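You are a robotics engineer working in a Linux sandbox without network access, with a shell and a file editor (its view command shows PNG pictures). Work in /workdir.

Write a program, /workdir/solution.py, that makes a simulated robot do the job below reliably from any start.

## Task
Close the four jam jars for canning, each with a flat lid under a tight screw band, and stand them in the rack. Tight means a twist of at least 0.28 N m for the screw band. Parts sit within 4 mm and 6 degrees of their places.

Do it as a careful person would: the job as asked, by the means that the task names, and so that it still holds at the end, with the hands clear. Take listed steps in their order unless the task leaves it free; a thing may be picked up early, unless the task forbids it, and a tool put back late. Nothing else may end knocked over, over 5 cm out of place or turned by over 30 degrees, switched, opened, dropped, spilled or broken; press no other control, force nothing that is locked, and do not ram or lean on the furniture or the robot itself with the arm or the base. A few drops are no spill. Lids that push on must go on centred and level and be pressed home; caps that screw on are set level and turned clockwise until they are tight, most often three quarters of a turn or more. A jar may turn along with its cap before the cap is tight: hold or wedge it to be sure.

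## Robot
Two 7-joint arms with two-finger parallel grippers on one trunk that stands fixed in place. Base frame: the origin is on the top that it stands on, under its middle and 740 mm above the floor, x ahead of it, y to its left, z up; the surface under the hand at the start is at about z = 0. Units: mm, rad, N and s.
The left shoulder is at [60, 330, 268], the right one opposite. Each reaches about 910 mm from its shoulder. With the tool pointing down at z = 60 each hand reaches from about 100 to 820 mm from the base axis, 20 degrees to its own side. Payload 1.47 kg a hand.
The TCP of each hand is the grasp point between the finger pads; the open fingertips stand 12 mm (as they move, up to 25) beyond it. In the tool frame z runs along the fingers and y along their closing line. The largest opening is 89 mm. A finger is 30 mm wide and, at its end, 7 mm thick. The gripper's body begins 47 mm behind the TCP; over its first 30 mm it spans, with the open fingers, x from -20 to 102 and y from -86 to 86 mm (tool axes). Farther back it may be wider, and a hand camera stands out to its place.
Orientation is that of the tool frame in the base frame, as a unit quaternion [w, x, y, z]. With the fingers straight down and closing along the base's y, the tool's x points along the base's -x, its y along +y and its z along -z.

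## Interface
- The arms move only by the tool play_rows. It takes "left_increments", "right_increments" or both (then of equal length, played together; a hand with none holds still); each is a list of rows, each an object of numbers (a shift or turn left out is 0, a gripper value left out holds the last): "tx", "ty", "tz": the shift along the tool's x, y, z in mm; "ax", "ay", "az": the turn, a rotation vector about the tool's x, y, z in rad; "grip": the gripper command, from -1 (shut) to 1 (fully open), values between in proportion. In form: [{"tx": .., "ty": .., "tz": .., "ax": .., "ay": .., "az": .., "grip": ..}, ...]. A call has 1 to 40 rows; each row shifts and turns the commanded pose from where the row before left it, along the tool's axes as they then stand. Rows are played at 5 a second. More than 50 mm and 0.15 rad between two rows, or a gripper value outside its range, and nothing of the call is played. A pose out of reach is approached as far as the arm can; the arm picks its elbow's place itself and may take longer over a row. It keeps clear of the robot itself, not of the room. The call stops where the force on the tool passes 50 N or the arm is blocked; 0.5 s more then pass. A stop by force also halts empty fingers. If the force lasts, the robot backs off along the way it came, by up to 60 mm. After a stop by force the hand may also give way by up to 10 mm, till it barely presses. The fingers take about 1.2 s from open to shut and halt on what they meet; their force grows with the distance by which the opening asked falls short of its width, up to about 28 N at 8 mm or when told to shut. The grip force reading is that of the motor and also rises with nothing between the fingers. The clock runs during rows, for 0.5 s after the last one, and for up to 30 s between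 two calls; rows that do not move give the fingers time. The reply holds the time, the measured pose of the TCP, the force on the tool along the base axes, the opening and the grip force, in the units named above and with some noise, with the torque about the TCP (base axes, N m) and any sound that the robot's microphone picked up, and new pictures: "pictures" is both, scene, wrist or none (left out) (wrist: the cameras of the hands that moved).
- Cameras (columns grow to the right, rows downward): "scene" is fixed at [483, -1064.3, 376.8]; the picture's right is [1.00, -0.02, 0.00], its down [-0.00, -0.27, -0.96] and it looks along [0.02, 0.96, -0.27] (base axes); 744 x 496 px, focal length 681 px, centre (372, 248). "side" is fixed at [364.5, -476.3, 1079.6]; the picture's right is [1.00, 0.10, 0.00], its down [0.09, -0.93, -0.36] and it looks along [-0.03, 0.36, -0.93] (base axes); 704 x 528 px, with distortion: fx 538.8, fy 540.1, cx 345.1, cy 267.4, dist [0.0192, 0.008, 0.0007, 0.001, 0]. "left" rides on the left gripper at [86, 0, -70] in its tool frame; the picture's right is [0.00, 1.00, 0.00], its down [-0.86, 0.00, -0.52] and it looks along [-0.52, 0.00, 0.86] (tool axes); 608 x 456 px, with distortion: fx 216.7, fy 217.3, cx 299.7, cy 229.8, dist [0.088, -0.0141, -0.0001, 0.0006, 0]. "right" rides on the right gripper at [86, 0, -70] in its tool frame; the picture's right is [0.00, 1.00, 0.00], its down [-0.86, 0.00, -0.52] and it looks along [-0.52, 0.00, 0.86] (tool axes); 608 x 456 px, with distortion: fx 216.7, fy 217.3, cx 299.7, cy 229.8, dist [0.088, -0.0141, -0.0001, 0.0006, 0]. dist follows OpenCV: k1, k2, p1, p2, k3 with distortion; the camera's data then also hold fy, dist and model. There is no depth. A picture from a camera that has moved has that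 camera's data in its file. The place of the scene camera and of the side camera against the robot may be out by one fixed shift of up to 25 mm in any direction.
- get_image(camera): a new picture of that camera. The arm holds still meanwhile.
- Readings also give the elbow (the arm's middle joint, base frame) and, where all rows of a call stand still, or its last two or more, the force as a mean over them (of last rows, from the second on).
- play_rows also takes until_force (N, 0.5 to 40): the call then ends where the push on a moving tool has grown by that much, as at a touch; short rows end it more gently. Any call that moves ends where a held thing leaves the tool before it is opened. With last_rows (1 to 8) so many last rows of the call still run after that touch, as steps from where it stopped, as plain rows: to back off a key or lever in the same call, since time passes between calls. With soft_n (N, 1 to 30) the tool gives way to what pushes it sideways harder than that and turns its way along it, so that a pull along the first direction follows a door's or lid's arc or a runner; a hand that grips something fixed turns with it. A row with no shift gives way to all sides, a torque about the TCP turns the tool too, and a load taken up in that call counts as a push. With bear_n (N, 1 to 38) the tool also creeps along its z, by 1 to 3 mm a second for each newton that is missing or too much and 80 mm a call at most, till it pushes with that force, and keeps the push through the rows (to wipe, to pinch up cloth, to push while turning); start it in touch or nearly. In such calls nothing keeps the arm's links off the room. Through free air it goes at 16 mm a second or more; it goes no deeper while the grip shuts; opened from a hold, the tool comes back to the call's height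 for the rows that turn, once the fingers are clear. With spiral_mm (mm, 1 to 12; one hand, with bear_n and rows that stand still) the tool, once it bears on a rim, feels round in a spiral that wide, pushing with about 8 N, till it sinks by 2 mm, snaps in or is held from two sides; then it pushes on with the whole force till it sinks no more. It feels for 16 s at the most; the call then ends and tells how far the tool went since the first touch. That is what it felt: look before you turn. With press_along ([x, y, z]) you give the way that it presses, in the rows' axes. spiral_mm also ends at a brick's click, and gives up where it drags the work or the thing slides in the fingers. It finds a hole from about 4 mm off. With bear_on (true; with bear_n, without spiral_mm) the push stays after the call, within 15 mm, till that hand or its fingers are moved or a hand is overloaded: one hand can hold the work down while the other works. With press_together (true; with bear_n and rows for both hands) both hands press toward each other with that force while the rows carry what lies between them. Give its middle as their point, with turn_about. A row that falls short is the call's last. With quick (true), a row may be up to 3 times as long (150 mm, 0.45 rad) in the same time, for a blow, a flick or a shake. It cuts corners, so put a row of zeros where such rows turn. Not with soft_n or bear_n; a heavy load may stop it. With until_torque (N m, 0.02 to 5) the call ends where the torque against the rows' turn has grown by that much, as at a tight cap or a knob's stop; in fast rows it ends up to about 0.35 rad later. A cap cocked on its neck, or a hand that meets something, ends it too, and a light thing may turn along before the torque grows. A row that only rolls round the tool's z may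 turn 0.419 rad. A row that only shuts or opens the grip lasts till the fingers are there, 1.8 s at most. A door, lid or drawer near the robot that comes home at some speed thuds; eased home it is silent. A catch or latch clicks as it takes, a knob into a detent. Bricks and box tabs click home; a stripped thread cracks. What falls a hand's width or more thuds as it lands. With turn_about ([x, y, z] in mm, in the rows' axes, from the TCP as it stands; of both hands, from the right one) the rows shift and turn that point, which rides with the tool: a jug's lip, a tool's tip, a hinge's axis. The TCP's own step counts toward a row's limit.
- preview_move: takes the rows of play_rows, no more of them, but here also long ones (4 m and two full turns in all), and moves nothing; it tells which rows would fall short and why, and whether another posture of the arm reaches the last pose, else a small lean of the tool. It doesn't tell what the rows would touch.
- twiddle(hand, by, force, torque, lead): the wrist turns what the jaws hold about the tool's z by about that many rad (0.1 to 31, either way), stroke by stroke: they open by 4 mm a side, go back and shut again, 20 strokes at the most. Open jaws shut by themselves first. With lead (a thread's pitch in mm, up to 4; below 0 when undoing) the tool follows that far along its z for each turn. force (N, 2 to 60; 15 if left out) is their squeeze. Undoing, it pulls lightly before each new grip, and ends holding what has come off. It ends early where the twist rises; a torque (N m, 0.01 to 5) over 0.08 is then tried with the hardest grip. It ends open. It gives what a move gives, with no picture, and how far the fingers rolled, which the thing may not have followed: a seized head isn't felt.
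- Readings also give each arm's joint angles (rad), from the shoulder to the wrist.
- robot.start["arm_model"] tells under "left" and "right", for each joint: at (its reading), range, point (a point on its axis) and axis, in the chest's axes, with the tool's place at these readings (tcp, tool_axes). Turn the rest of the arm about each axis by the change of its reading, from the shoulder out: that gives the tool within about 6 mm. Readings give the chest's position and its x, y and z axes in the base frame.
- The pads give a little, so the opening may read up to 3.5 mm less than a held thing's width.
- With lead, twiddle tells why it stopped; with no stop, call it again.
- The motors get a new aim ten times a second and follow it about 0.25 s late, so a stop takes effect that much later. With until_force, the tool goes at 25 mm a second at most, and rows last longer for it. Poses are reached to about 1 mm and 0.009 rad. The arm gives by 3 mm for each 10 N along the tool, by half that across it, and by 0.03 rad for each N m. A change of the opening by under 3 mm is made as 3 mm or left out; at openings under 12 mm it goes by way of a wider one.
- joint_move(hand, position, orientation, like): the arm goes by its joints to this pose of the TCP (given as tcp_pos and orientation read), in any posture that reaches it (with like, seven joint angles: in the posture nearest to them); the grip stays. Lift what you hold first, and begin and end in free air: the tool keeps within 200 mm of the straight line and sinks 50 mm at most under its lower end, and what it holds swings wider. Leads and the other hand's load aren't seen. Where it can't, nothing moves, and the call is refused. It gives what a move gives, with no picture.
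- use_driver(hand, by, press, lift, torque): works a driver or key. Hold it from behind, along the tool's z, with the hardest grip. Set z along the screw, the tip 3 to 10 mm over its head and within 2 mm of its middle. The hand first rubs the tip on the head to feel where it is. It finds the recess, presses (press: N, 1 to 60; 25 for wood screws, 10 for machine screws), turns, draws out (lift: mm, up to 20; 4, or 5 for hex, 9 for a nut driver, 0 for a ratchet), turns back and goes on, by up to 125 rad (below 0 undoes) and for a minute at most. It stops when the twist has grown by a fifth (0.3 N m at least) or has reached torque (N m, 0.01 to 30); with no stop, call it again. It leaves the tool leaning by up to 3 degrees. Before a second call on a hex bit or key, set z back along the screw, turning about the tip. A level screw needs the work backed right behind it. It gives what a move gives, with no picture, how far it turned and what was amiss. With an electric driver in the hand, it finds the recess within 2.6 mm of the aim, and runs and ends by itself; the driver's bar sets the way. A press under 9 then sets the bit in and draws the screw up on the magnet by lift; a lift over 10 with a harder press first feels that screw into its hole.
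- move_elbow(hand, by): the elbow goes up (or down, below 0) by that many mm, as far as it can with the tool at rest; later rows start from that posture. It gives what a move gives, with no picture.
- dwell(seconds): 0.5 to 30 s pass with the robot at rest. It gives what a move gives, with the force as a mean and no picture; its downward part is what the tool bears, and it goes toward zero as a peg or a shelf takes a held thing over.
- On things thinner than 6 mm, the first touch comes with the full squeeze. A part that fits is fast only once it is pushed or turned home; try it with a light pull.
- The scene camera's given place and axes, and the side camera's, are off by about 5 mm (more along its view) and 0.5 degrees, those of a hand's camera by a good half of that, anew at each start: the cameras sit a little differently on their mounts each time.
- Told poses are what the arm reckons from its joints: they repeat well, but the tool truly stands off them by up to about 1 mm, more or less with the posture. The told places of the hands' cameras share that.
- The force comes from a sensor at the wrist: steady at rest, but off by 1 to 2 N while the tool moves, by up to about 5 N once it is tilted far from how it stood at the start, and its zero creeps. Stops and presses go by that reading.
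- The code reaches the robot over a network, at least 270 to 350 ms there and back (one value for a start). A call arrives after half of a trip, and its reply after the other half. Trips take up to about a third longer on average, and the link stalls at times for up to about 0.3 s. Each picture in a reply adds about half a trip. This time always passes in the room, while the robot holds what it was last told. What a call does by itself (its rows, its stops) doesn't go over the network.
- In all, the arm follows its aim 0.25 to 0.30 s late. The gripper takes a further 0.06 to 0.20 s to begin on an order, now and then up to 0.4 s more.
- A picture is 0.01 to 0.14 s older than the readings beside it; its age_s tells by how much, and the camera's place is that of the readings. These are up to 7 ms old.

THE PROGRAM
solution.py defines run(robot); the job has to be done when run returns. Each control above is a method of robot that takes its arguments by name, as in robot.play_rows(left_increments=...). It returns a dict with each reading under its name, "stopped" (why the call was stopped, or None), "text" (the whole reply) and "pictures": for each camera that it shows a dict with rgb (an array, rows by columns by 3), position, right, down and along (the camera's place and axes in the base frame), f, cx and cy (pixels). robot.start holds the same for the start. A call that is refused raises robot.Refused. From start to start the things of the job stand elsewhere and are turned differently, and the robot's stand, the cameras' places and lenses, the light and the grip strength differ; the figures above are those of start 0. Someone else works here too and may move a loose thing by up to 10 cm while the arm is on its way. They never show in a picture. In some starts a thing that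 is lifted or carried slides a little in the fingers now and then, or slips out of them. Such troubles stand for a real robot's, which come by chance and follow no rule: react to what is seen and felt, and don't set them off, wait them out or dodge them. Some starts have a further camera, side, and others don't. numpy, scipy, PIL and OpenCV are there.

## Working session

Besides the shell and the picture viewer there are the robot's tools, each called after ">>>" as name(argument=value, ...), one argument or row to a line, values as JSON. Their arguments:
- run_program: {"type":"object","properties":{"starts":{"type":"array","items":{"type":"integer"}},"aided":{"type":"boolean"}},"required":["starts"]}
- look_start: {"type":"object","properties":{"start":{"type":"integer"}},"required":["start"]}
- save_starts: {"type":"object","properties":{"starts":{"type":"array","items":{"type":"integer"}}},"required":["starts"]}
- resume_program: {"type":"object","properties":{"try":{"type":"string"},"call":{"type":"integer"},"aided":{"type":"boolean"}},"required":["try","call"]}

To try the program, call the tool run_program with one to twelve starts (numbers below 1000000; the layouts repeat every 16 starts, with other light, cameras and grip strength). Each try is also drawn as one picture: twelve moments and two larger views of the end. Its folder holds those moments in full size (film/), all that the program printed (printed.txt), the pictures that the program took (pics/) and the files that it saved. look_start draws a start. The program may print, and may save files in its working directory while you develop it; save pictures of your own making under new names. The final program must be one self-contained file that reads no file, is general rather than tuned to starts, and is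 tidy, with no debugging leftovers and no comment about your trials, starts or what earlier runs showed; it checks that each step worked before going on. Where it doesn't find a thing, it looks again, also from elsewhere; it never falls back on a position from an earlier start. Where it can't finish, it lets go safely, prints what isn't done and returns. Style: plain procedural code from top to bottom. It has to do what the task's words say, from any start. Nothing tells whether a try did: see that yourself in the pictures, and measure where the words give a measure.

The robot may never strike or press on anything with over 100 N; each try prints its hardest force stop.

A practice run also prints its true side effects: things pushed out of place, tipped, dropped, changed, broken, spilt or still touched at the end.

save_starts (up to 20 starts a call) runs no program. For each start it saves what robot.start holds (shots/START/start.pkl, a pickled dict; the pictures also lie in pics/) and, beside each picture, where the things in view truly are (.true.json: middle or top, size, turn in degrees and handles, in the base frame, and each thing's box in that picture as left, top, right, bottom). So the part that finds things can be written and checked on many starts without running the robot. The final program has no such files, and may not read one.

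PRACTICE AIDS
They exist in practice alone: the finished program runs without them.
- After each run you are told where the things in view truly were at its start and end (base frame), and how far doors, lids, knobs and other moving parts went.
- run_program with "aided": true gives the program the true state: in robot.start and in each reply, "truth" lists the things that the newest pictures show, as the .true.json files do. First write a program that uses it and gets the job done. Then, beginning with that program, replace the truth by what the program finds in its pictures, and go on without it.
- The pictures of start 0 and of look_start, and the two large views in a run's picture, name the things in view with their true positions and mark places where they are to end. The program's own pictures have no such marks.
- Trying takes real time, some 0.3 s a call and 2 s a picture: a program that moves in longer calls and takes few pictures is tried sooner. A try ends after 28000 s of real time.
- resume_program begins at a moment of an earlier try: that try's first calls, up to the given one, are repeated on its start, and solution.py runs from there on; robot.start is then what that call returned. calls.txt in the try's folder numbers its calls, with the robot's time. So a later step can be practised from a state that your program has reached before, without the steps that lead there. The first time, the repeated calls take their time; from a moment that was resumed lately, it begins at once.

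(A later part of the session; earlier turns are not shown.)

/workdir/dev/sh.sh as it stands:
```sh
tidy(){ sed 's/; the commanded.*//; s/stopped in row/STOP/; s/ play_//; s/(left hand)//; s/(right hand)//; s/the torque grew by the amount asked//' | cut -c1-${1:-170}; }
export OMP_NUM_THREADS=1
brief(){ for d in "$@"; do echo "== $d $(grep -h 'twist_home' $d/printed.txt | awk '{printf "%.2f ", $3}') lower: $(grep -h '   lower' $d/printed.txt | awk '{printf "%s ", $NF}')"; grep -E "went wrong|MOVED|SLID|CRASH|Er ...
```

>>> run_program(
  starts=[64,66,67,68,69,70,75,77],
)

```text
start 64: the program ran to its end; ended at 858 s after 401 calls; force stops 0; side effects: none; picture: runs/013_start64/film.png
truly, at the start (base frame, mm): canning rack middle [431.0, -119.0, 27.0], turned 115.0 degrees; strawberry jam jar middle [252.0, 3.0, 38.0], turned 153.0 degrees; flat lid middle [182.0, 98.0, 22.0], turned -45.0 degrees; strawberry jam jar middle [619.0, -222.0, 38.0], turned 120.0 degrees; flat lid middle [592.0, -313.0, 22.0], turned -45.0 degrees; strawberry jam jar middle [308.0, 97.0, 38.0], turned 130.0 degrees; flat lid middle [115.0, 30.0, 22.0], turned -45.0 degrees; strawberry jam jar middle [283.0, -345.0, 38.0], turned -98.0 degrees; flat lid middle [525.0, -381.0, 22.0], turned -45.0 degrees; screw band middle [72.0, 197.0, 7.0], turned 164.0 degrees; screw band middle [815.0, -259.0, 7.0], turned -96.0 degrees; screw band middle [186.0, -224.0, 7.0], turned -51.0 degrees; screw band middle [595.0, -415.0, 7.0], turned 139.0 degrees; leaflet middle [643.0, 9.0, 133.0], turned -48.0 degrees
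truly, at the end (base frame, mm): canning rack middle [431.0, -119.0, 27.0], turned 115.0 degrees; strawberry jam jar middle [371.0, -97.0, 46.0], turned -47.0 degrees; flat lid middle [454.0, -60.0, 84.0], turned 176.0 degrees; strawberry jam jar middle [410.0, -179.0, 46.0], turned 11.0 degrees; flat lid middle [410.0, -179.0, 84.0], turned 170.0 degrees; strawberry jam jar middle [454.0, -60.0, 46.0], turned 8.0 degrees; flat lid middle [372.0, -96.0, 84.0], turned 106.0 degrees; strawberry jam jar middle [491.0, -140.0, 46.0], turned 155.0 degrees; flat lid middle [491.0, -141.0, 84.0], turned 156.0 degrees; screw band middle [371.0, -97.0, 81.0], turned -155.0 degrees; screw band middle [454.0, -60.0, 81.0], turned 101.0 degrees; screw band middle [410.0, -179.0, 81.0], turned -167.0 degrees; screw band middle [491.0, -140.0, 81.0], turned -145.0 degrees; leaflet middle [643.0, 9.0, 133.0], turned -48.0 degrees

start 66: the program ran to its end; ended at 936 s after 417 calls; force stops 0; side effects: none; picture: runs/013_start66/film.png
truly, at the start (base frame, mm): canning rack middle [356.0, 42.0, 27.0], turned 131.0 degrees; strawberry jam jar middle [750.0, 346.0, 38.0], turned -159.0 degrees; flat lid middle [593.0, 313.0, 22.0], turned -135.0 degrees; strawberry jam jar middle [285.0, 284.0, 38.0], turned 55.0 degrees; flat lid middle [182.0, -98.0, 22.0], turned -135.0 degrees; strawberry jam jar middle [447.0, 329.0, 38.0], turned 33.0 degrees; flat lid middle [525.0, 380.0, 22.0], turned -135.0 degrees; strawberry jam jar middle [167.0, 222.0, 38.0], turned -122.0 degrees; flat lid middle [115.0, -30.0, 22.0], turned -135.0 degrees; screw band middle [401.0, 200.0, 7.0], turned -58.0 degrees; screw band middle [240.0, -176.0, 7.0], turned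 -144.0 degrees; screw band middle [628.0, 494.0, 7.0], turned 34.0 degrees; screw band middle [1.0, -213.0, 7.0], turned -173.0 degrees; leaflet middle [639.0, -47.0, 133.0], turned -129.0 degrees
truly, at the end (base frame, mm): canning rack middle [356.0, 42.0, 27.0], turned 131.0 degrees; strawberry jam jar middle [293.0, 45.0, 46.0], turned 19.0 degrees; flat lid middle [419.0, 38.0, 84.0], turned 94.0 degrees; strawberry jam jar middle [352.0, -23.0, 46.0], turned -92.0 degrees; flat lid middle [293.0, 45.0, 84.0], turned 102.0 degrees; strawberry jam jar middle [419.0, 39.0, 46.0], turned -128.0 degrees; flat lid middle [362.0, 104.0, 84.0], turned 59.0 degrees; strawberry jam jar middle [361.0, 105.0, 46.0], turned -28.0 degrees; flat lid middle [352.0, -24.0, 84.0], turned 173.0 degrees; screw band middle [293.0, 45.0, 81.0], turned -150.0 degrees; screw band middle [361.0, 105.0, 81.0], turned -154.0 degrees; screw band middle [419.0, 39.0, 81.0], turned -21.0 degrees; screw band middle [352.0, -23.0, 81.0], turned 177.0 degrees; leaflet middle [639.0, -47.0, 133.0], turned -129.0 degrees

start 67: the program ran to its end; ended at 2405 s after 1162 calls; force stops 0; side effects: none; picture: runs/013_start67/film.png
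truly, at the start (base frame, mm): canning rack middle [380.0, -202.0, 27.0], turned 47.0 degrees; strawberry jam jar middle [217.0, 112.0, 38.0], turned 47.0 degrees; flat lid middle [182.0, 27.0, 22.0], turned -45.0 degrees; strawberry jam jar middle [301.0, -372.0, 38.0], turned 166.0 degrees; flat lid middle [593.0, -383.0, 22.0], turned -45.0 degrees; strawberry jam jar middle [-57.0, -145.0, 38.0], turned -137.0 degrees; flat lid middle [115.0, -41.0, 22.0], turned -45.0 degrees; strawberry jam jar middle [483.0, -346.0, 38.0], turned 15.0 degrees; flat lid middle [525.0, -451.0, 22.0], turned -45.0 degrees; screw band middle [71.0, 176.0, 7.0], turned -52.0 degrees; screw band middle [464.0, -521.0, 7.0], turned 45.0 degrees; screw band middle [141.0, -219.0, 7.0], turned -74.0 degrees; screw band middle [613.0, -527.0, 7.0], turned 174.0 degrees; leaflet middle [524.0, 41.0, 133.0], turned -48.0 degrees
truly, at the end (base frame, mm): canning rack middle [379.0, -204.0, 27.0], turned 47.0 degrees; strawberry jam jar middle [224.0, -74.0, 38.0], turned -92.0 degrees; flat lid middle [316.0, -206.0, 84.0], turned 141.0 degrees; strawberry jam jar middle [383.0, -267.0, 46.0], turned 163.0 degrees; flat lid middle [445.0, -200.0, 84.0], turned -89.0 degrees; strawberry jam jar middle [316.0, -206.0, 46.0], turned 12.0 degrees; flat lid middle [224.0, -75.0, 76.0], turned -140.0 degrees; strawberry jam jar middle [444.0, -201.0, 46.0], turned -17.0 degrees; flat lid middle [383.0, -266.0, 84.0], turned -57.0 degrees; screw band middle [315.0, -15.0, 7.0], turned -116.0 degrees; screw band middle [383.0, -267.0, 81.0], turned 111.0 degrees; screw band middle [316.0, -206.0, 81.0], turned 23.0 degrees; screw band middle [444.0, -201.0, 81.0], turned -80.0 degrees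; leaflet middle [531.0, 48.0, 133.0], turned -47.0 degrees

start 68: the program ran to its end; ended at 847 s after 394 calls; force stops 0; side effects: none; picture: runs/013_start68/film.png
truly, at the start (base frame, mm): canning rack middle [387.0, 2.0, 27.0], turned 70.0 degrees; strawberry jam jar middle [210.0, 68.0, 38.0], turned 113.0 degrees; flat lid middle [110.0, 48.0, 22.0], turned 0.0 degrees; strawberry jam jar middle [574.0, 42.0, 38.0], turned 17.0 degrees; flat lid middle [690.0, 48.0, 22.0], turned 0.0 degrees; strawberry jam jar middle [94.0, -192.0, 38.0], turned -96.0 degrees; flat lid middle [110.0, -48.0, 22.0], turned 0.0 degrees; strawberry jam jar middle [605.0, -89.0, 38.0], turned -88.0 degrees; flat lid middle [690.0, -48.0, 22.0], turned 0.0 degrees; screw band middle [17.0, -96.0, 7.0], turned -99.0 degrees; screw band middle [763.0, 179.0, 7.0], turned 174.0 degrees; screw band middle [246.0, -204.0, 7.0], turned 133.0 degrees; screw band middle [807.0, -62.0, 7.0], turned -2.0 degrees; leaflet middle [441.0, 308.0, 133.0], turned -13.0 degrees
truly, at the end (base frame, mm): canning rack middle [387.0, 2.0, 27.0], turned 70.0 degrees; strawberry jam jar middle [414.0, -57.0, 46.0], turned -40.0 degrees; flat lid middle [443.0, 28.0, 84.0], turned 158.0 degrees; strawberry jam jar middle [330.0, -25.0, 46.0], turned 162.0 degrees; flat lid middle [358.0, 60.0, 84.0], turned 174.0 degrees; strawberry jam jar middle [444.0, 28.0, 46.0], turned 53.0 degrees; flat lid middle [329.0, -25.0, 84.0], turned 170.0 degrees; strawberry jam jar middle [359.0, 60.0, 46.0], turned 68.0 degrees; flat lid middle [415.0, -56.0, 84.0], turned -142.0 degrees; screw band middle [359.0, 60.0, 81.0], turned -119.0 degrees; screw band middle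 [414.0, -57.0, 81.0], turned 49.0 degrees; screw band middle [444.0, 28.0, 81.0], turned 81.0 degrees; screw band middle [330.0, -25.0, 81.0], turned -78.0 degrees; leaflet middle [441.0, 308.0, 133.0], turned -13.0 degrees

start 69: the program ran to its end; ended at 855 s after 399 calls; force stops 0; side effects: none; picture: runs/013_start69/film.png
truly, at the start (base frame, mm): canning rack middle [298.0, -126.0, 27.0], turned -37.0 degrees; strawberry jam jar middle [274.0, 163.0, 38.0], turned 56.0 degrees; flat lid middle [182.0, 98.0, 22.0], turned -45.0 degrees; strawberry jam jar middle [447.0, -54.0, 38.0], turned -122.0 degrees; flat lid middle [592.0, -313.0, 22.0], turned -45.0 degrees; strawberry jam jar middle [80.0, 121.0, 38.0], turned -156.0 degrees; flat lid middle [115.0, 30.0, 22.0], turned -45.0 degrees; strawberry jam jar middle [484.0, -216.0, 38.0], turned 88.0 degrees; flat lid middle [525.0, -381.0, 22.0], turned -45.0 degrees; screw band middle [360.0, 26.0, 7.0], turned 26.0 degrees; screw band middle [708.0, -342.0, 7.0], turned 7.0 degrees; screw band middle [249.0, 326.0, 7.0], turned 135.0 degrees; screw band middle [607.0, -499.0, 7.0], turned 171.0 degrees; leaflet middle [553.0, 131.0, 133.0], turned -52.0 degrees
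truly, at the end (base frame, mm): canning rack middle [298.0, -126.0, 27.0], turned -37.0 degrees; strawberry jam jar middle [361.0, -117.0, 46.0], turned 137.0 degrees; flat lid middle [235.0, -134.0, 84.0], turned 97.0 degrees; strawberry jam jar middle [234.0, -135.0, 46.0], turned 74.0 degrees; flat lid middle [361.0, -117.0, 84.0], turned 72.0 degrees; strawberry jam jar middle [307.0, -189.0, 46.0], turned -114.0 degrees; flat lid middle [288.0, -63.0, 84.0], turned 153.0 degrees; strawberry jam jar middle [289.0, -62.0, 46.0], turned -34.0 degrees; flat lid middle [308.0, -189.0, 84.0], turned -170.0 degrees; screw band middle [234.0, -135.0, 81.0], turned 10.0 degrees; screw band middle [361.0, -117.0, 81.0], turned -78.0 degrees; screw band middle [289.0, -62.0, 81.0], turned -7.0 degrees; screw band middle [307.0, -189.0, 81.0], turned -139.0 degrees; leaflet middle [553.0, 131.0, 133.0], turned -52.0 degrees

start 70: the program ran to its end; ended at 1045 s after 488 calls; force stops 0; side effects: none; picture: runs/013_start70/film.png
truly, at the start (base frame, mm): canning rack middle [287.0, 60.0, 27.0], turned 154.0 degrees; strawberry jam jar middle [688.0, 380.0, 38.0], turned -164.0 degrees; flat lid middle [522.0, 242.0, 22.0], turned -135.0 degrees; strawberry jam jar middle [196.0, -115.0, 38.0], turned -2.0 degrees; flat lid middle [112.0, -168.0, 22.0], turned -135.0 degrees; strawberry jam jar middle [372.0, 257.0, 38.0], turned -102.0 degrees; flat lid middle [454.0, 310.0, 22.0], turned -135.0 degrees; strawberry jam jar middle [-95.0, -195.0, 38.0], turned -146.0 degrees; flat lid middle [44.0, -100.0, 22.0], turned -135.0 degrees; screw band middle [595.0, 144.0, 7.0], turned -54.0 degrees; screw band middle [236.0, -306.0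, 7.0], turned 157.0 degrees; screw band middle [484.0, 407.0, 7.0], turned 69.0 degrees; screw band middle [145.0, -229.0, 7.0], turned -4.0 degrees; leaflet middle [548.0, -164.0, 133.0], turned -137.0 degrees
truly, at the end (base frame, mm): canning rack middle [287.0, 60.0, 27.0], turned 154.0 degrees; strawberry jam jar middle [266.0, 119.0, 46.0], turned 26.0 degrees; flat lid middle [346.0, 80.0, 84.0], turned 116.0 degrees; strawberry jam jar middle [306.0, 0.0, 46.0], turned -126.0 degrees; flat lid middle [225.0, 40.0, 84.0], turned -49.0 degrees; strawberry jam jar middle [346.0, 80.0, 46.0], turned 124.0 degrees; flat lid middle [266.0, 119.0, 84.0], turned 90.0 degrees; strawberry jam jar middle [226.0, 40.0, 46.0], turned 71.0 degrees; flat lid middle [305.0, 0.0, 84.0], turned -153.0 degrees; screw band middle [266.0, 119.0, 81.0], turned -79.0 degrees; screw band middle [306.0, 0.0, 81.0], turned -22.0 degrees; screw band middle [346.0, 80.0, 81.0], turned -8.0 degrees; screw band middle [226.0, 40.0, 81.0], turned 94.0 degrees; leaflet middle [548.0, -164.0, 133.0], turned -137.0 degrees

start 75: the program ran to its end; ended at 950 s after 455 calls; force stops 0; side effects: none; picture: runs/013_start75/film.png
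truly, at the start (base frame, mm): canning rack middle [392.0, -122.0, 27.0], turned 129.0 degrees; strawberry jam jar middle [261.0, -253.0, 38.0], turned -137.0 degrees; flat lid middle [182.0, 98.0, 22.0], turned -45.0 degrees; strawberry jam jar middle [607.0, -175.0, 38.0], turned 47.0 degrees; flat lid middle [592.0, -313.0, 22.0], turned -45.0 degrees; strawberry jam jar middle [59.0, 86.0, 38.0], turned -137.0 degrees; flat lid middle [115.0, 30.0, 22.0], turned -45.0 degrees; strawberry jam jar middle [712.0, -250.0, 38.0], turned -60.0 degrees; flat lid middle [525.0, -381.0, 22.0], turned -45.0 degrees; screw band middle [4.0, 154.0, 7.0], turned -49.0 degrees; screw band middle [709.0, -399.0, 7.0], turned 14.0 degrees; screw band middle [143.0, -175.0, 7.0], turned -56.0 degrees; screw band middle [601.0, -528.0, 7.0], turned -58.0 degrees; leaflet middle [540.0, 144.0, 133.0], turned -40.0 degrees
truly, at the end (base frame, mm): canning rack middle [392.0, -122.0, 27.0], turned 129.0 degrees; strawberry jam jar middle [400.0, -58.0, 46.0], turned 77.0 degrees; flat lid middle [329.0, -115.0, 84.0], turned 113.0 degrees; strawberry jam jar middle [456.0, -127.0, 46.0], turned 157.0 degrees; flat lid middle [456.0, -127.0, 84.0], turned 78.0 degrees; strawberry jam jar middle [387.0, -185.0, 46.0], turned 101.0 degrees; flat lid middle [399.0, -58.0, 84.0], turned 80.0 degrees; strawberry jam jar middle [329.0, -115.0, 46.0], turned 167.0 degrees; flat lid middle [387.0, -186.0, 84.0], turned -175.0 degrees; screw band middle [400.0, -58.0, 81.0], turned -58.0 degrees; screw band middle [456.0, -127.0, 81.0], turned -64.0 degrees; screw band middle [329.0, -115.0, 81.0], turned -94.0 degrees; screw band middle [387.0, -185.0, 81.0], turned -10.0 degrees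; leaflet middle [540.0, 144.0, 133.0], turned -40.0 degrees

start 77: the program ran to its end; ended at 968 s after 431 calls; force stops 0; side effects: none; picture: runs/013_start77/film.png
truly, at the start (base frame, mm): canning rack middle [392.0, 66.0, 27.0], turned 51.0 degrees; strawberry jam jar middle [500.0, 211.0, 38.0], turned -63.0 degrees; flat lid middle [592.0, 313.0, 22.0], turned -135.0 degrees; strawberry jam jar middle [235.0, -36.0, 38.0], turned -55.0 degrees; flat lid middle [182.0, -98.0, 22.0], turned -135.0 degrees; strawberry jam jar middle [399.0, 324.0, 38.0], turned -69.0 degrees; flat lid middle [525.0, 381.0, 22.0], turned -135.0 degrees; strawberry jam jar middle [141.0, 212.0, 38.0], turned 177.0 degrees; flat lid middle [115.0, -30.0, 22.0], turned -135.0 degrees; screw band middle [682.0, 256.0, 7.0], turned 173.0 degrees; screw band middle [211.0, -237.0, 7.0], turned 87.0 degrees; screw band middle [582.0, 550.0, 7.0], turned 126.0 degrees; screw band middle [21.0, -124.0, 7.0], turned -134.0 degrees; leaflet middle [582.0, -73.0, 133.0], turned -143.0 degrees
truly, at the end (base frame, mm): canning rack middle [392.0, 66.0, 27.0], turned 51.0 degrees; strawberry jam jar middle [399.0, 3.0, 46.0], turned 107.0 degrees; flat lid middle [386.0, 129.0, 84.0], turned 87.0 degrees; strawberry jam jar middle [329.0, 61.0, 46.0], turned -140.0 degrees; flat lid middle [399.0, 3.0, 84.0], turned 135.0 degrees; strawberry jam jar middle [386.0, 129.0, 46.0], turned 140.0 degrees; flat lid middle [456.0, 72.0, 84.0], turned 105.0 degrees; strawberry jam jar middle [456.0, 73.0, 46.0], turned 35.0 degrees; flat lid middle [329.0, 61.0, 84.0], turned 145.0 degrees; screw band middle [386.0, 129.0, 81.0], turned 150.0 degrees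; screw band middle [399.0, 3.0, 81.0], turned -62.0 degrees; screw band middle [456.0, 73.0, 81.0], turned 69.0 degrees; screw band middle [329.0, 61.0, 81.0], turned 6.0 degrees; leaflet middle [582.0, -73.0, 133.0], turned -143.0 degrees
```

```bash
cd /workdir && source dev/sh.sh; N=14 W=170 brief runs/013_*
```

```text
== runs/013_start64 0.55 0.54 0.57 0.50  lower: 1.8 0.5 1.0 0.2 0.1 0.1 0.9 2.0 -0.4 0.8 -0.3 2.6 1.5 0.9 0.7 
      1   [143] joint_move r REFUSED it found no way there; nothing moved [ 306. -124.  135.] [0.53, -0.16, -0.02, 2.49, 0.33, 1.1, -2.48]
      1   [144] joint_move r REFUSED it found no way there; nothing moved [ 228. -155.  143.] [0.51, -0.42, 0.18, 2.67, 0.21, 1.2, 0.1]
      1    SLID [ 2.2  0.5 10. ] by [ 0.8  0.5 -2.9] lean -0.418 []
      1 All four jars are closed tight and stand in the rack.
== runs/013_start66 0.44 0.56 0.43 0.49  lower: 0.0 1.5 0.7 -0.8 0.9 0.4 0.2 1.3 1.3 0.1 0.0 0.2 1.9 0.4 
      1 A step went wrong: the fingers missed the band
      1    MOVED band [401.8 199.3  14.5] [478.6 161.8  14.5] []
      1 All four jars are closed tight and stand in the rack.
== runs/013_start67 0.41 0.53 0.62  lower: 0.0 -0.2 0.4 0.3 0.1 0.7 1.2 0.3 3.2 71.3 71.1 70.6 71.1 70.9 71.2 70.7 71.5 71.2 0.8 -0.1 0.1 0.3 -0.5 0.1 0.2 0.4 1.6 -0.1 0.2 0.0 0.1 1.4 1.7 0.1 
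      1 A step went wrong: the jar is not where it was
      7 A step went wrong: the place for the band is not free
      1    SLID [-0.4  0.5  8. ] by [-0.3  0.2 -0.7] lean 0.100 []
      2 A step went wrong: the place for the band is not free
      1 A step went wrong: the fingers missed the lid
      1 A step went wrong: the lid lies off centre
      1 A step went wrong: the lid is not where it was
      1   [906] joint_move r REFUSED it found no way there; nothing moved [ 316. -649.  239.] [-0.4, -0.55, -0.22, 2.82, 1.38, -0.22, -1.95]
      1 A step went wrong: the lid lies off centre
      1    SLID [-1.1 -0.2 20.9] by [-1.4 -0.2  3.4] lean -0.008 []
      1   [948] joint_move r REFUSED it found no way there; nothing moved [296.   5. 135.] [0.8, -0.18, 0.01, 2.64, 1.04, 0.57, -1.83]
      1   [949] joint_move r REFUSED it found no way there; nothing moved [141. -56. 124.] [0.82, -0.4, 0.24, 2.74, 0.52, 0.99, 0.41]
      1   [981] joint_move l REFUSED it found no way there; nothing moved [240.   4. 204.] [1.69, 0.43, -0.1, 1.98, -0.81, 1.9, -0.55]
      1   [983] joint_move l REFUSED it found no way there; nothing moved [240.   4. 204.] [1.69, 0.43, -0.1, 1.98, -0.81, 1.9, -0.55]
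== runs/013_start68 0.49 0.59 0.46 0.34  lower: 0.1 -0.5 1.7 1.7 0.3 0.3 0.6 0.6 -1.9 -0.1 0.5 -0.2 0.1 -0.2 0.9 
      1    SLID [-2.4 -0.4 19.7] by [-2.4 -0.4  2.9] lean 0.021 []
      1 All four jars are closed tight and stand in the rack.
== runs/013_start69 0.49 0.60 0.65 0.40  lower: 0.3 2.1 0.5 0.9 0.2 1.7 0.3 1.6 0.4 1.2 1.3 -0.1 0.9 0.7 
      1 All four jars are closed tight and stand in the rack.
== runs/013_start70 0.50 0.45 0.46 0.52  lower: -0.2 1.3 0.0 0.3 -0.1 -0.2 1.5 -0.1 -0.2 0.3 0.6 3.4 -0.5 0.5 1.2 
      1 A step went wrong: the fingers missed the jar
      1    MOVED jar [ -94.7 -195.8   76. ] [ -15.4 -206.2   76. ] []
      1   [279] joint_move r REFUSED it found no way there; nothing moved [275. 106. 427.] [1.13, -0.55, 0.01, 2.45, -1.66, 0.35, -0.31]
      1   [410] joint_move r REFUSED it found no way there; nothing moved [396. 167. 185.] [0.08, 0.61, 0.88, 1.71, 0.18, 0.93, -1.53]
      1 All four jars are closed tight and stand in the rack.
== runs/013_start75 0.47 0.36 0.55 0.55  lower: 0.1 1.7 -0.2 0.5 0.3 0.5 0.5 3.1 0.2 0.7 0.7 0.4 0.1 -0.4 0.0 
      1 All four jars are closed tight and stand in the rack.
== runs/013_start77 0.56 0.41 0.41 0.44  lower: 0.0 -0.1 0.3 1.3 2.0 0.3 0.8 2.4 -0.5 4.2 0.4 0.7 2.0 0.2 -0.1 0.1 
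      1 A step went wrong: the fingers missed the band
      1    MOVED band [  21.4 -123.8   14.5] [ -22.2 -189.9   14.5] []
      1 All four jars are closed tight and stand in the rack.
```

```bash
cd /workdir && source dev/sh.sh; grep -vE "^  \[" runs/013_start67/printed.txt | grep -vE "^   hold|^   -> calib" | tidy 150 | awk 'NR<22 || NR>58' | head -150
```

```text
MAKE_SAFE (real 0)
LEARN_ROOM (real 1)
   -> learn_room (6, {})
SURVEY 6 (real 28)
CALIBRATE left (real 47)
CALIBRATE right (real 64)
   STOCK missing 0 jar[218, 114, 76] jar[305, -372, 76] jar[485, -348, 76] jar[-49, -144, 76] lid[116, -42, 25] lid[185, 27, 25] lid[524, -450, 25] li
TAKE right lid[ 524. -450.   25.] 0.0 (real 93)
   pin lid [ 525.2 -450.9   25. ] by [ 1.2 -0.9  0. ] []
PUT_LID right jar[ 305. -372.   76.] (real 112)
   pin jar [ 301.3 -370.9   76. ] by [-3.7  1.1  0. ] []
   lower [ 301.3 -370.9   78.3] -> 0.0
   pin jar [ 301.5 -370.7   78.3] by [0.3 0.2 0. ] []
TAKE right band[ 464.  -519.    14.5] 0.0 (real 135)
   pin band [ 464.  -520.5   14.5] by [ 0.  -1.5  0. ] []
RUN_BAND_DOWN right jar[ 301.5 -370.7   78.3] (real 157)
   pin jar [ 301.3 -370.5   78.3] by [-0.3  0.2  0. ] []
   lower [ 301.1 -370.6   85.5] -> -0.2
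TIGHTEN right (real 213)
TWIST_HOME right -0.01 (real 278)
   -> twist_home 0.41
A step went wrong: the jar is not where it was
MAKE_SAFE (real 1028)
SURVEY 0 (real 1040)
   STOCK missing 1 rack [ 381.  -201.9    0.8]
   STOCK missing 1 rack [ 381.  -201.9    0.8]
   STOCK missing 1 rack [ 381.  -201.9    0.8]
   STOCK missing 1 rack [ 381.  -201.9    0.8]
   STOCK missing 1 rack [ 381.  -201.9    0.8]
   STOCK missing 1 rack [ 381.  -201.9    0.8]
   STOCK missing 1 rack [ 381.  -201.9    0.8]
   STOCK missing 1 rack [ 381.  -201.9    0.8]
   STOCK missing 1 rack [ 381.  -201.9    0.8]
   STOCK missing 1 rack [ 381.  -201.9    0.8]
SET_ASIDE right (real 1361)
   lower [315.  -30.   14.5] -> 71.3
TROUBLE in set_aside the place for the band is not free
A step went wrong: the place for the band is not free
MAKE_SAFE (real 1392)
SURVEY 0 (real 1405)
   STOCK missing 1 rack [ 381.  -201.9    0.8]
   STOCK missing 1 rack [ 381.  -201.9    0.8]
   STOCK missing 1 rack [ 381.  -201.9    0.8]
   STOCK missing 1 rack [ 381.  -201.9    0.8]
   STOCK missing 1 rack [ 381.  -201.9    0.8]
   STOCK missing 1 rack [ 381.  -201.9    0.8]
   STOCK missing 1 rack [ 381.  -201.9    0.8]
   STOCK missing 1 rack [ 381.  -201.9    0.8]
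   STOCK missing 1 rack [ 381.  -201.9    0.8]
   STOCK missing 1 rack [ 381.  -201.9    0.8]
SET_ASIDE right (real 1753)
   lower [315.  -30.   14.5] -> 71.1
TROUBLE in set_aside the place for the band is not free
A step went wrong: the place for the band is not free
MAKE_SAFE (real 1782)
SURVEY 0 (real 1798)
   STOCK missing 1 rack [ 381.  -201.9    0.8]
   STOCK missing 1 rack [ 381.  -201.9    0.8]
   STOCK missing 1 rack [ 381.  -201.9    0.8]
   STOCK missing 1 rack [ 381.  -201.9    0.8]
   STOCK missing 1 rack [ 381.  -201.9    0.8]
   STOCK missing 1 rack [ 381.  -201.9    0.8]
   STOCK missing 1 rack [ 381.  -201.9    0.8]
   STOCK missing 1 rack [ 381.  -201.9    0.8]
   STOCK missing 1 rack [ 381.  -201.9    0.8]
   STOCK missing 1 rack [ 381.  -201.9    0.8]
SET_ASIDE right (real 2131)
   lower [315.  -30.   14.5] -> 70.6
TROUBLE in set_aside the place for the band is not free
A step went wrong: the place for the band is not free
MAKE_SAFE (real 2158)
SURVEY 0 (real 2173)
   STOCK missing 1 rack [ 381.  -201.9    0.8]
   STOCK missing 1 rack [ 381.  -201.9    0.8]
   STOCK missing 1 rack [ 381.  -201.9    0.8]
   STOCK missing 1 rack [ 381.  -201.9    0.8]
   STOCK missing 1 rack [ 381.  -201.9    0.8]
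   STOCK missing 1 rack [ 381.  -201.9    0.8]
   STOCK missing 1 rack [ 381.  -201.9    0.8]
   STOCK missing 1 rack [ 381.  -201.9    0.8]
   STOCK missing 1 rack [ 381.  -201.9    0.8]
   STOCK missing 1 rack [ 381.  -201.9    0.8]
SET_ASIDE right (real 2497)
   lower [315.  -30.   14.5] -> 71.1
TROUBLE in set_aside the place for the band is not free
A step went wrong: the place for the band is not free
MAKE_SAFE (real 2525)
SURVEY 0 (real 2539)
   STOCK missing 1 rack [ 381.  -201.9    0.8]
   STOCK missing 1 rack [ 381.  -201.9    0.8]
   STOCK missing 1 rack [ 381.  -201.9    0.8]
   STOCK missing 1 rack [ 381.  -201.9    0.8]
   STOCK missing 1 rack [ 381.  -201.9    0.8]
   STOCK missing 1 rack [ 381.  -201.9    0.8]
   STOCK missing 1 rack [ 381.  -201.9    0.8]
   STOCK missing 1 rack [ 381.  -201.9    0.8]
   STOCK missing 1 rack [ 381.  -201.9    0.8]
   STOCK missing 1 rack [ 381.  -201.9    0.8]
SET_ASIDE right (real 2851)
   lower [315.  -30.   14.5] -> 70.9
TROUBLE in set_aside the place for the band is not free
A step went wrong: the place for the band is not free
MAKE_SAFE (real 2877)
SURVEY 0 (real 2888)
   STOCK missing 1 rack [ 381.  -201.9    0.8]
   STOCK missing 1 rack [ 381.  -201.9    0.8]
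   STOCK missing 1 rack [ 381.  -201.9    0.8]
   STOCK missing 1 rack [ 381.  -201.9    0.8]
   STOCK missing 1 rack [ 381.  -201.9    0.8]
   STOCK missing 1 rack [ 381.  -201.9    0.8]
   STOCK missing 1 rack [ 381.  -201.9    0.8]
   STOCK missing 1 rack [ 381.  -201.9    0.8]
   STOCK missing 1 rack [ 381.  -201.9    0.8]
   STOCK missing 1 rack [ 381.  -201.9    0.8]
SET_ASIDE right (real 3210)
   lower [315.  -30.   14.5] -> 71.2
TROUBLE in set_aside the place for the band is not free
A step went wrong: the place for the band is not free
MAKE_SAFE (real 3243)
SURVEY 0 (real 3255)
   STOCK missing 1 rack [ 381.  -201.9    0.8]
   STOCK missing 1 rack [ 381.  -201.9    0.8]
   STOCK missing 1 rack [ 381.  -201.9    0.8]
   STOCK missing 1 rack [ 381.  -201.9    0.8]
   STOCK missing 1 rack [ 381.  -201.9    0.8]
   STOCK missing 1 rack [ 381.  -201.9    0.8]
   STOCK missing 1 rack [ 381.  -201.9    0.8]
   STOCK missing 1 rack [ 381.  -201.9    0.8]
   STOCK missing 1 rack [ 381.  -201.9    0.8]
   STOCK missing 1 rack [ 381.  -201.9    0.8]
SET_ASIDE right (real 3591)
   lower [315.  -30.   14.5] -> 70.7
TROUBLE in set_aside the place for the band is not free
A step went wrong: the place for the band is not free
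MAKE_SAFE (real 3624)
SURVEY 0 (real 3638)
   STOCK missing 1 rack [ 381.  -201.9    0.8]
   STOCK missing 1 rack [ 381.  -201.9    0.8]
   STOCK missing 1 rack [ 381.  -201.9    0.8]
   STOCK missing 1 rack [ 381.  -201.9    0.8]
   STOCK missing 1 rack [ 381.  -201.9    0.8]
   STOCK missing 1 rack [ 381.  -201.9    0.8]
   STOCK missing 1 rack [ 381.  -201.9    0.8]
   STOCK missing 1 rack [ 381.  -201.9    0.8]
   STOCK missing 1 rack [ 381.  -201.9    0.8]
   STOCK missing 1 rack [ 381.  -201.9    0.8]
SET_ASIDE right (real 3992)
   SLID [-0.4  0.5  8. ] by [-0.3  0.2 -0.7] lean 0.100 []
   lower [315.  -30.   14.5] -> 71.5
TROUBLE in set_aside the place for the band is not free
```

```bash
cd /workdir && source dev/sh.sh; f=runs/013_start67/printed.txt; n=$(grep -n "the jar is not where it was" $f | head -1 | cut -d: -f1); sed -n "$((n-50)),$((n+6))p" $f | grep -vE "dwell|grip" | tidy 130 | tail -40; echo ...; grep -vE "^  \[|^   hold|STOCK missing 1 rack|MAKE_SAFE|SURVEY|TROUBLE" $f | tidy 140 | tail -92 | head -75
```

```text
  [209] l x6 t=439.7 p=[72.9, 172.5, 134.7] yaw=-71 F=[-0.4, -0.5, 0.2] Tz=-0.01 w=60.5  
SET_ASIDE left (real 931)
  [210] l joint t=442.7 p=[360.2, -18.2, 134.2] yaw=-165 F=[-0.3, -0.6, 0.0] Tz=0.05 w=60.5  
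  [212] picture p038 left
   hold [-0.2 -0.8 13.6] by [-1.1 -0.8  0.5] lean -0.417 []
  [213] l x4 t=445.9 p=[308.6, -30.3, 134.0] yaw=-166 F=[-0.4, -0.6, 0.1] Tz=0.06 w=60.5  
  [214] l x20 force4 t=450.8 p=[309.3, -30.3, 35.7] yaw=-166 F=[-0.2, -0.6, 0.1] Tz=0.05 w=60.5  
  [215] l x11 force3.5 t=453.5 p=[309.3, -31.0, 27.1] yaw=-165 F=[-0.2, -0.5, 0.3] Tz=0.04 w=60.5 STOP 9 : F
   lower [315.  -30.   14.5] -> 0.3
  [217] l x6 t=457.2 p=[308.7, -30.2, 135.1] yaw=-166 F=[-0.6, -0.5, 0.3] Tz=0.05 w=75.6  
TAKE right band[315.  -30.3  14.5] 0.0 (real 964)
  [219] l joint t=460.9 p=[309.3, -29.5, 186.0] yaw=-166 F=[-0.2, -0.7, 0.3] Tz=0.06 w=75.6  
  [220] l joint t=463.6 p=[289.2, 330.7, 419.9] yaw=0 F=[-0.5, -0.8, 0.0] Tz=0.03 w=75.6  
  [221] r joint t=466.4 p=[314.8, -30.3, 134.6] yaw=91 F=[-0.2, -0.2, -0.3] Tz=-0.01 w=76.0  
  [223] picture p039 right
   pin band [314.3 -29.5  14.5] by [-0.7  0.8  0. ] []
  [224] r x3 force6 t=471.6 p=[313.5, -29.6, 57.6] yaw=91 F=[-0.4, 0.1, -0.4] Tz=-0.01 w=76.0  
  [225] r x9 force6 t=474.3 p=[314.5, -29.2, 22.9] yaw=91 F=[-0.4, 0.0, -0.5] Tz=-0.01 w=76.0  
  [227] r x6 t=478.6 p=[313.8, -29.7, 135.1] yaw=91 F=[-0.3, 0.0, -0.4] Tz=-0.02 w=59.8  
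RUN_BAND_DOWN right jar[ -56.5 -144.8   78.3] (real 989)
  [229] r joint t=483.7 p=[73.6, -98.8, 185.0] yaw=-113 F=[-0.2, 0.1, -0.3] Tz=-0.01 w=59.8  
  [230] r joint t=485.2 p=[-37.3, -99.7, 134.9] yaw=-113 F=[-0.6, -0.4, -1.0] Tz=-0.01 w=59.8  
  [232] picture p040 right
   hold [-2.3 -0.7  8.2] by [-2.1 -0.7 -0.1] lean 0.008 []
   pin jar [ -56.7 -144.9   78.3] by [-0.2 -0.1  0. ] []
  [233] r x4 t=488.0 p=[-57.5, -147.0, 134.5] yaw=-113 F=[0.0, 0.1, -0.7] Tz=-0.01 w=59.8  
  [234] r x7 force4 t=490.4 p=[-58.1, -147.4, 102.5] yaw=-113 F=[0.2, 0.0, -0.2] Tz=-0.01 w=59.8  
  [235] r x11 force3.5 t=492.5 p=[-58.1, -147.8, 96.9] yaw=-113 F=[-0.3, -0.2, -2.8] Tz=-0.02 w=59.8 STOP 7 : F
   lower [ -56.5 -145.    85.5] -> 3.2
  [236] r x1 t=493.6 p=[-57.8, -147.2, 96.2] yaw=-113 F=[-0.1, -0.1, -2.7] Tz=-0.01 w=59.8  
   SIDE [-0.8, -0.6] torque [-0.06, 0.08, 0.0] [-0.1, -0.1, -2.7]
  [237] r x2 t=494.9 p=[-58.2, -147.0, 136.2] yaw=-113 F=[-0.1, -0.1, -2.9] Tz=-0.02 w=59.8  
  [238] r joint t=496.4 p=[-38.5, -100.7, 134.9] yaw=-113 F=[-0.1, -0.3, -2.8] Tz=-0.02 w=59.8  
  [240] picture p041 right
   hold [-1.5 -0.8  8.4] by [ 0.8 -0.1  0.3] lean 0.001 []
TROUBLE in run_band_down the jar is not where it was
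A step went wrong: the jar is not where it was
MAKE_SAFE (real 1028)
  [243] r x7 t=502.2 p=[-38.2, -101.4, 200.3] yaw=-113 F=[-0.2, 0.0, -2.5] Tz=-0.02 w=59.8  
SURVEY 0 (real 1040)
...
TAKE right lid[ 147.9 -500.     5. ] 0.2 (real 5053)
   pin lid [ 146.8 -497.2    5. ] by [-1.1  2.7  0. ] []
PUT_LID right jar[225.3 -74.9  76. ] (real 5081)
   pin jar [226.5 -75.2  76. ] by [ 1.1 -0.3  0. ] []
   lower [226.5 -75.2  78.3] -> 0.3
   pin jar [224.8 -74.6  81.2] by [-1.6  0.6  2.9] []
A step went wrong: the lid lies off centre
LIFT_LID left jar[224.8 -74.6  81.2] 0.0 (real 5123)
TAKE left lid[224.8 -74.6  81.2] 0.0 (real 5123)
   pin lid [225.9 -76.3  81.2] by [ 1.1 -1.7  0. ] []
PUT_LID left jar[226.5 -75.2  76. ] (real 5138)
   SLID [-1.1 -0.2 20.9] by [-1.4 -0.2  3.4] lean -0.008 []
   pin jar [226.3 -75.8  76. ] by [-0.2 -0.6  0. ] []
   lower [226.3 -75.8  78.3] -> -0.5
   pin jar [226.3 -76.2  78.3] by [ 0.  -0.4  0. ] []
TAKE right band[ 143.  -219.    14.5] 0.6 (real 5156)
   pin band [ 141.9 -218.6   14.5] by [-1.1  0.4  0. ] []
SET_ASIDE right (real 5182)
   lower [285.   60.   14.5] -> 0.1
TAKE right band[285.5  60.   14.5] 0.0 (real 5227)
   pin band [286.3  59.5  14.5] by [ 0.8 -0.4  0. ] []
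RUN_BAND_DOWN right jar[226.3 -76.2  78.3] (real 5246)
   pin jar [226.3 -75.2  78.3] by [0. 1. 0.] []
   lower [226.3 -75.   85.5] -> 0.2
TIGHTEN right (real 5307)
TWIST_HOME right -0.01 (real 5423)
   -> twist_home 0.6233333333333333
STOW right 1 (real 5533)
   lower [ 316.5 -205.5   88.5] -> 0.4
   pin jar [ 316.9 -205.2   88.9] by [-0.   0.4  0. ] []
TAKE left jar[216.  109.7  81.8] 0.2 (real 5587)
   pin jar [216.9 111.5  79.7] by [ 0.9  1.8 -2.1] []
SET_ASIDE left (real 5622)
   lower [225.  -75.   78.3] -> 1.6
TAKE left jar[225.1 -75.4  78.3] 0.2 (real 5671)
   pin jar [224.5 -73.7  78.3] by [-0.6  1.6  0. ] []
SET_ASIDE left (real 5697)
   lower [225.  -75.   78.3] -> -0.1
TAKE left jar[224.7 -74.8  78.3] 0.2 (real 5739)
   pin jar [224.8 -74.4  78.3] by [0.1 0.4 0. ] []
SET_ASIDE left (real 5763)
   lower [225.  -75.   78.3] -> 0.2
TAKE right jar[225.1 -75.5  78.3] 0.2 (real 5801)
   pin jar [225.3 -74.   78.3] by [0.2 1.5 0. ] []
SET_ASIDE right (real 5827)
   lower [225.  -75.   78.3] -> 0.0
TAKE left jar[225.5 -75.4  78.3] 0.2 (real 5866)
   pin jar [225.2 -75.9  78.3] by [-0.4 -0.5  0. ] []
SET_ASIDE left (real 5898)
   lower [225.  -75.   78.3] -> 0.1
TAKE left band[314.7 -29.9  14.5] 0.2 (real 5940)
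   pin band [314.4 -30.4  14.5] by [-0.3 -0.5  0. ] []
SET_ASIDE left (real 5961)
   lower [315.  -15.   14.5] -> 1.4
TAKE right band[315.4 -14.9  14.5] 0.2 (real 5993)
   pin band [315.6 -13.7  14.5] by [0.2 1.3 0. ] []
SET_ASIDE right (real 6017)
   lower [315.  -15.   14.5] -> 1.7
TAKE left jar[224.9 -74.5  78.3] 0.2 (real 6045)
   pin jar [225.  -74.2  78.3] by [0.1 0.3 0. ] []
SET_ASIDE left (real 6077)
   lower [225.  -75.   78.3] -> 0.1
TAKE right band[315.  -15.2  14.5] 0.2 (real 6113)
   pin band [316.3 -15.1  14.5] by [1.2 0.1 0. ] []
CRASH Traceback (most recent call last):
  File "solution.py", line 1827, in run
    try: _run(robot)
         ~~~~^^^^^^^
  File "solution.py", line 1746, in run
    work()
    ~~~~^^
  File "solution.py", line 1712, in work
    take_next()
    ~~~~~~~~~^^
  File "solution.py", line 1672, in take_next
```

```bash
cd /workdir && source dev/sh.sh; f=runs/013_start67/printed.txt; grep -vE "^  \[|^   hold|STOCK missing 1 rack|MAKE_SAFE|SURVEY|TROUBLE" $f | tidy 140 | tail -128 | head -37; echo; for d in runs/013_start* runs/011_start*; do grep -B1 -E "^   lower .* 85.5\]" $d/printed.txt 2>/dev/null | grep -oE "F=\[[^]]*\]|STOP [0-9]+|row [0-9]+|-> .*" | sed 's/F=.*, //; s/\]//' | paste - - - | tr '\t\n' ' |'; echo; done
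```

```text
   lower [315.  -30.   14.5] -> 70.7
A step went wrong: the place for the band is not free
SET_ASIDE right (real 3992)
   SLID [-0.4  0.5  8. ] by [-0.3  0.2 -0.7] lean 0.100 []
   lower [315.  -30.   14.5] -> 71.5
A step went wrong: the place for the band is not free
SET_ASIDE right (real 4394)
   lower [315.  -30.   14.5] -> 71.2
A step went wrong: the place for the band is not free
SET_ASIDE right (real 4783)
   lower [315.  -30.   14.5] -> 0.8
SEARCH_AGAIN (real 4829)
   STOCK missing 2 rack [ 381.  -201.9    0.8]
   STOCK missing 2 rack [ 381.  -201.9    0.8]
   STOCK missing 2 rack [ 381.  -201.9    0.8]
   STOCK missing 2 rack [ 381.  -201.9    0.8]
   STOCK missing 2 rack [ 381.  -201.9    0.8]
   STOCK missing 1 lid[149, -498, 5] rack [ 381.  -201.9    0.8]
   STOCK missing 0 jar[479, -84, 76] rack [ 381.  -201.9    0.8]
TAKE left jar[479. -84.  76.] -0.2 (real 4890)
   pin jar [478.3 -79.6  76. ] by [-0.7  4.4  0. ] []
SET_ASIDE left (real 4917)
   lower [225. -75.  76.] -> -0.1
TAKE right lid[ 149. -498.    5.] 0.2 (real 4943)
   pin lid [ 147.9 -500.     5. ] by [-1.1 -2.   0. ] []
A step went wrong: the fingers missed the lid
TAKE left lid[116. -42.  25.] 0.0 (real 4981)
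   pin lid [115.  -41.6  25. ] by [-1.   0.4  0. ] []
PUT_LID left jar[218. 114.  76.] (real 5012)
   pin jar [217.2 112.   76. ] by [-0.8 -2.   0. ] []
   lower [217.2 112.   78.3] -> 0.1
   pin jar [216.  109.7  81.8] by [-1.2 -2.4  3.5] []
A step went wrong: the lid lies off centre
LIFT_LID right jar[216.  109.7  81.8] 0.0 (real 5037)
TAKE right lid[216.  109.7  81.8] 0.0 (real 5037)
A step went wrong: the lid is not where it was
TAKE right lid[ 147.9 -500.     5. ] 0.2 (real 5053)

0.9 row 8 -> 0.5|0.4 row 8 -> 0.1|0.5 row 9 -> 0.8|0.6 row 8 -> 0.9|
0.3 row 9 -> 0.7|0.3 row 8 -> 0.4|0.1 row 9 -> 1.3|-0.3 row 8 -> 1.9|
-0.1 row 8 -> -0.2|0.2 row 8 -> 0.1|-2.8 row 7 -> 3.2|-0.7 row 8 -> 0.2|
0.3 row 9 -> 1.7|0.2 row 8 -> 0.6|0.3 row 10 -> -0.1|0.6 row 9 -> -0.2|
0.3 row 8 -> 0.5|-0.7 row 8 -> 1.7|-0.1 row 8 -> 0.4|-0.6 row 8 -> 0.9|
0.4 row 8 -> 0.0|0.3 row 9 -> -0.2|0.4 row 8 -> 0.3|0.4 row 9 -> 0.5|
0.2 row 9 -> -0.2|0.3 row 8 -> 0.5|0.4 row 7 -> 0.7|0.2 row 9 -> -0.4|
0.2 row 8 -> 0.3|0.7 row 8 -> 0.3|0.6 row 7 -> 4.2|0.5 row 8 -> 0.4|1.3 row 9 -> -0.1|
0.4 row 9 -> 0.7|0.2 row 9 -> -0.3|0.5 row 8 -> 0.7|-0.1 row 8 -> 0.3|


0.1 row 10 -> -2.5|0.0 row 8 -> 0.4|0.3 row 8 -> 0.3|0.4 row 10 -> -0.5|
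0.1 row 8 -> 0.2|-0.1 row 8 -> 0.4|0.4 row 8 -> 0.4|0.4 row 8 -> -0.1|
0.9 row 8 -> -0.3|0.8 row 7 -> 1.3|-0.3 row 8 -> 0.3|0.7 row 8 -> 0.0|
0.1 row 9 -> 0.6|-0.1 row 8 -> 0.3|0.1 row 8 -> 0.9|0.0 row 9 -> 0.6|
0.6 row 8 -> 0.3|0.8 row 10 -> 0.4|-0.2 row 9 -> 0.7|
-0.8 row 8 -> -0.1|0.0 row 9 -> 0.5|0.3 row 7 -> 1.0|0.4 row 9 -> 0.0|

0.6 row 9 -> -0.2|0.6 row 8 -> -0.0|0.4 row 8 -> 0.2|0.3 row 9 -> 0.1|
-0.6 row 9 -> 0.3|-0.4 row 9 -> 0.2|-1.1 row 9 -> 0.0|-1.3 row 9 -> 0.9|
```

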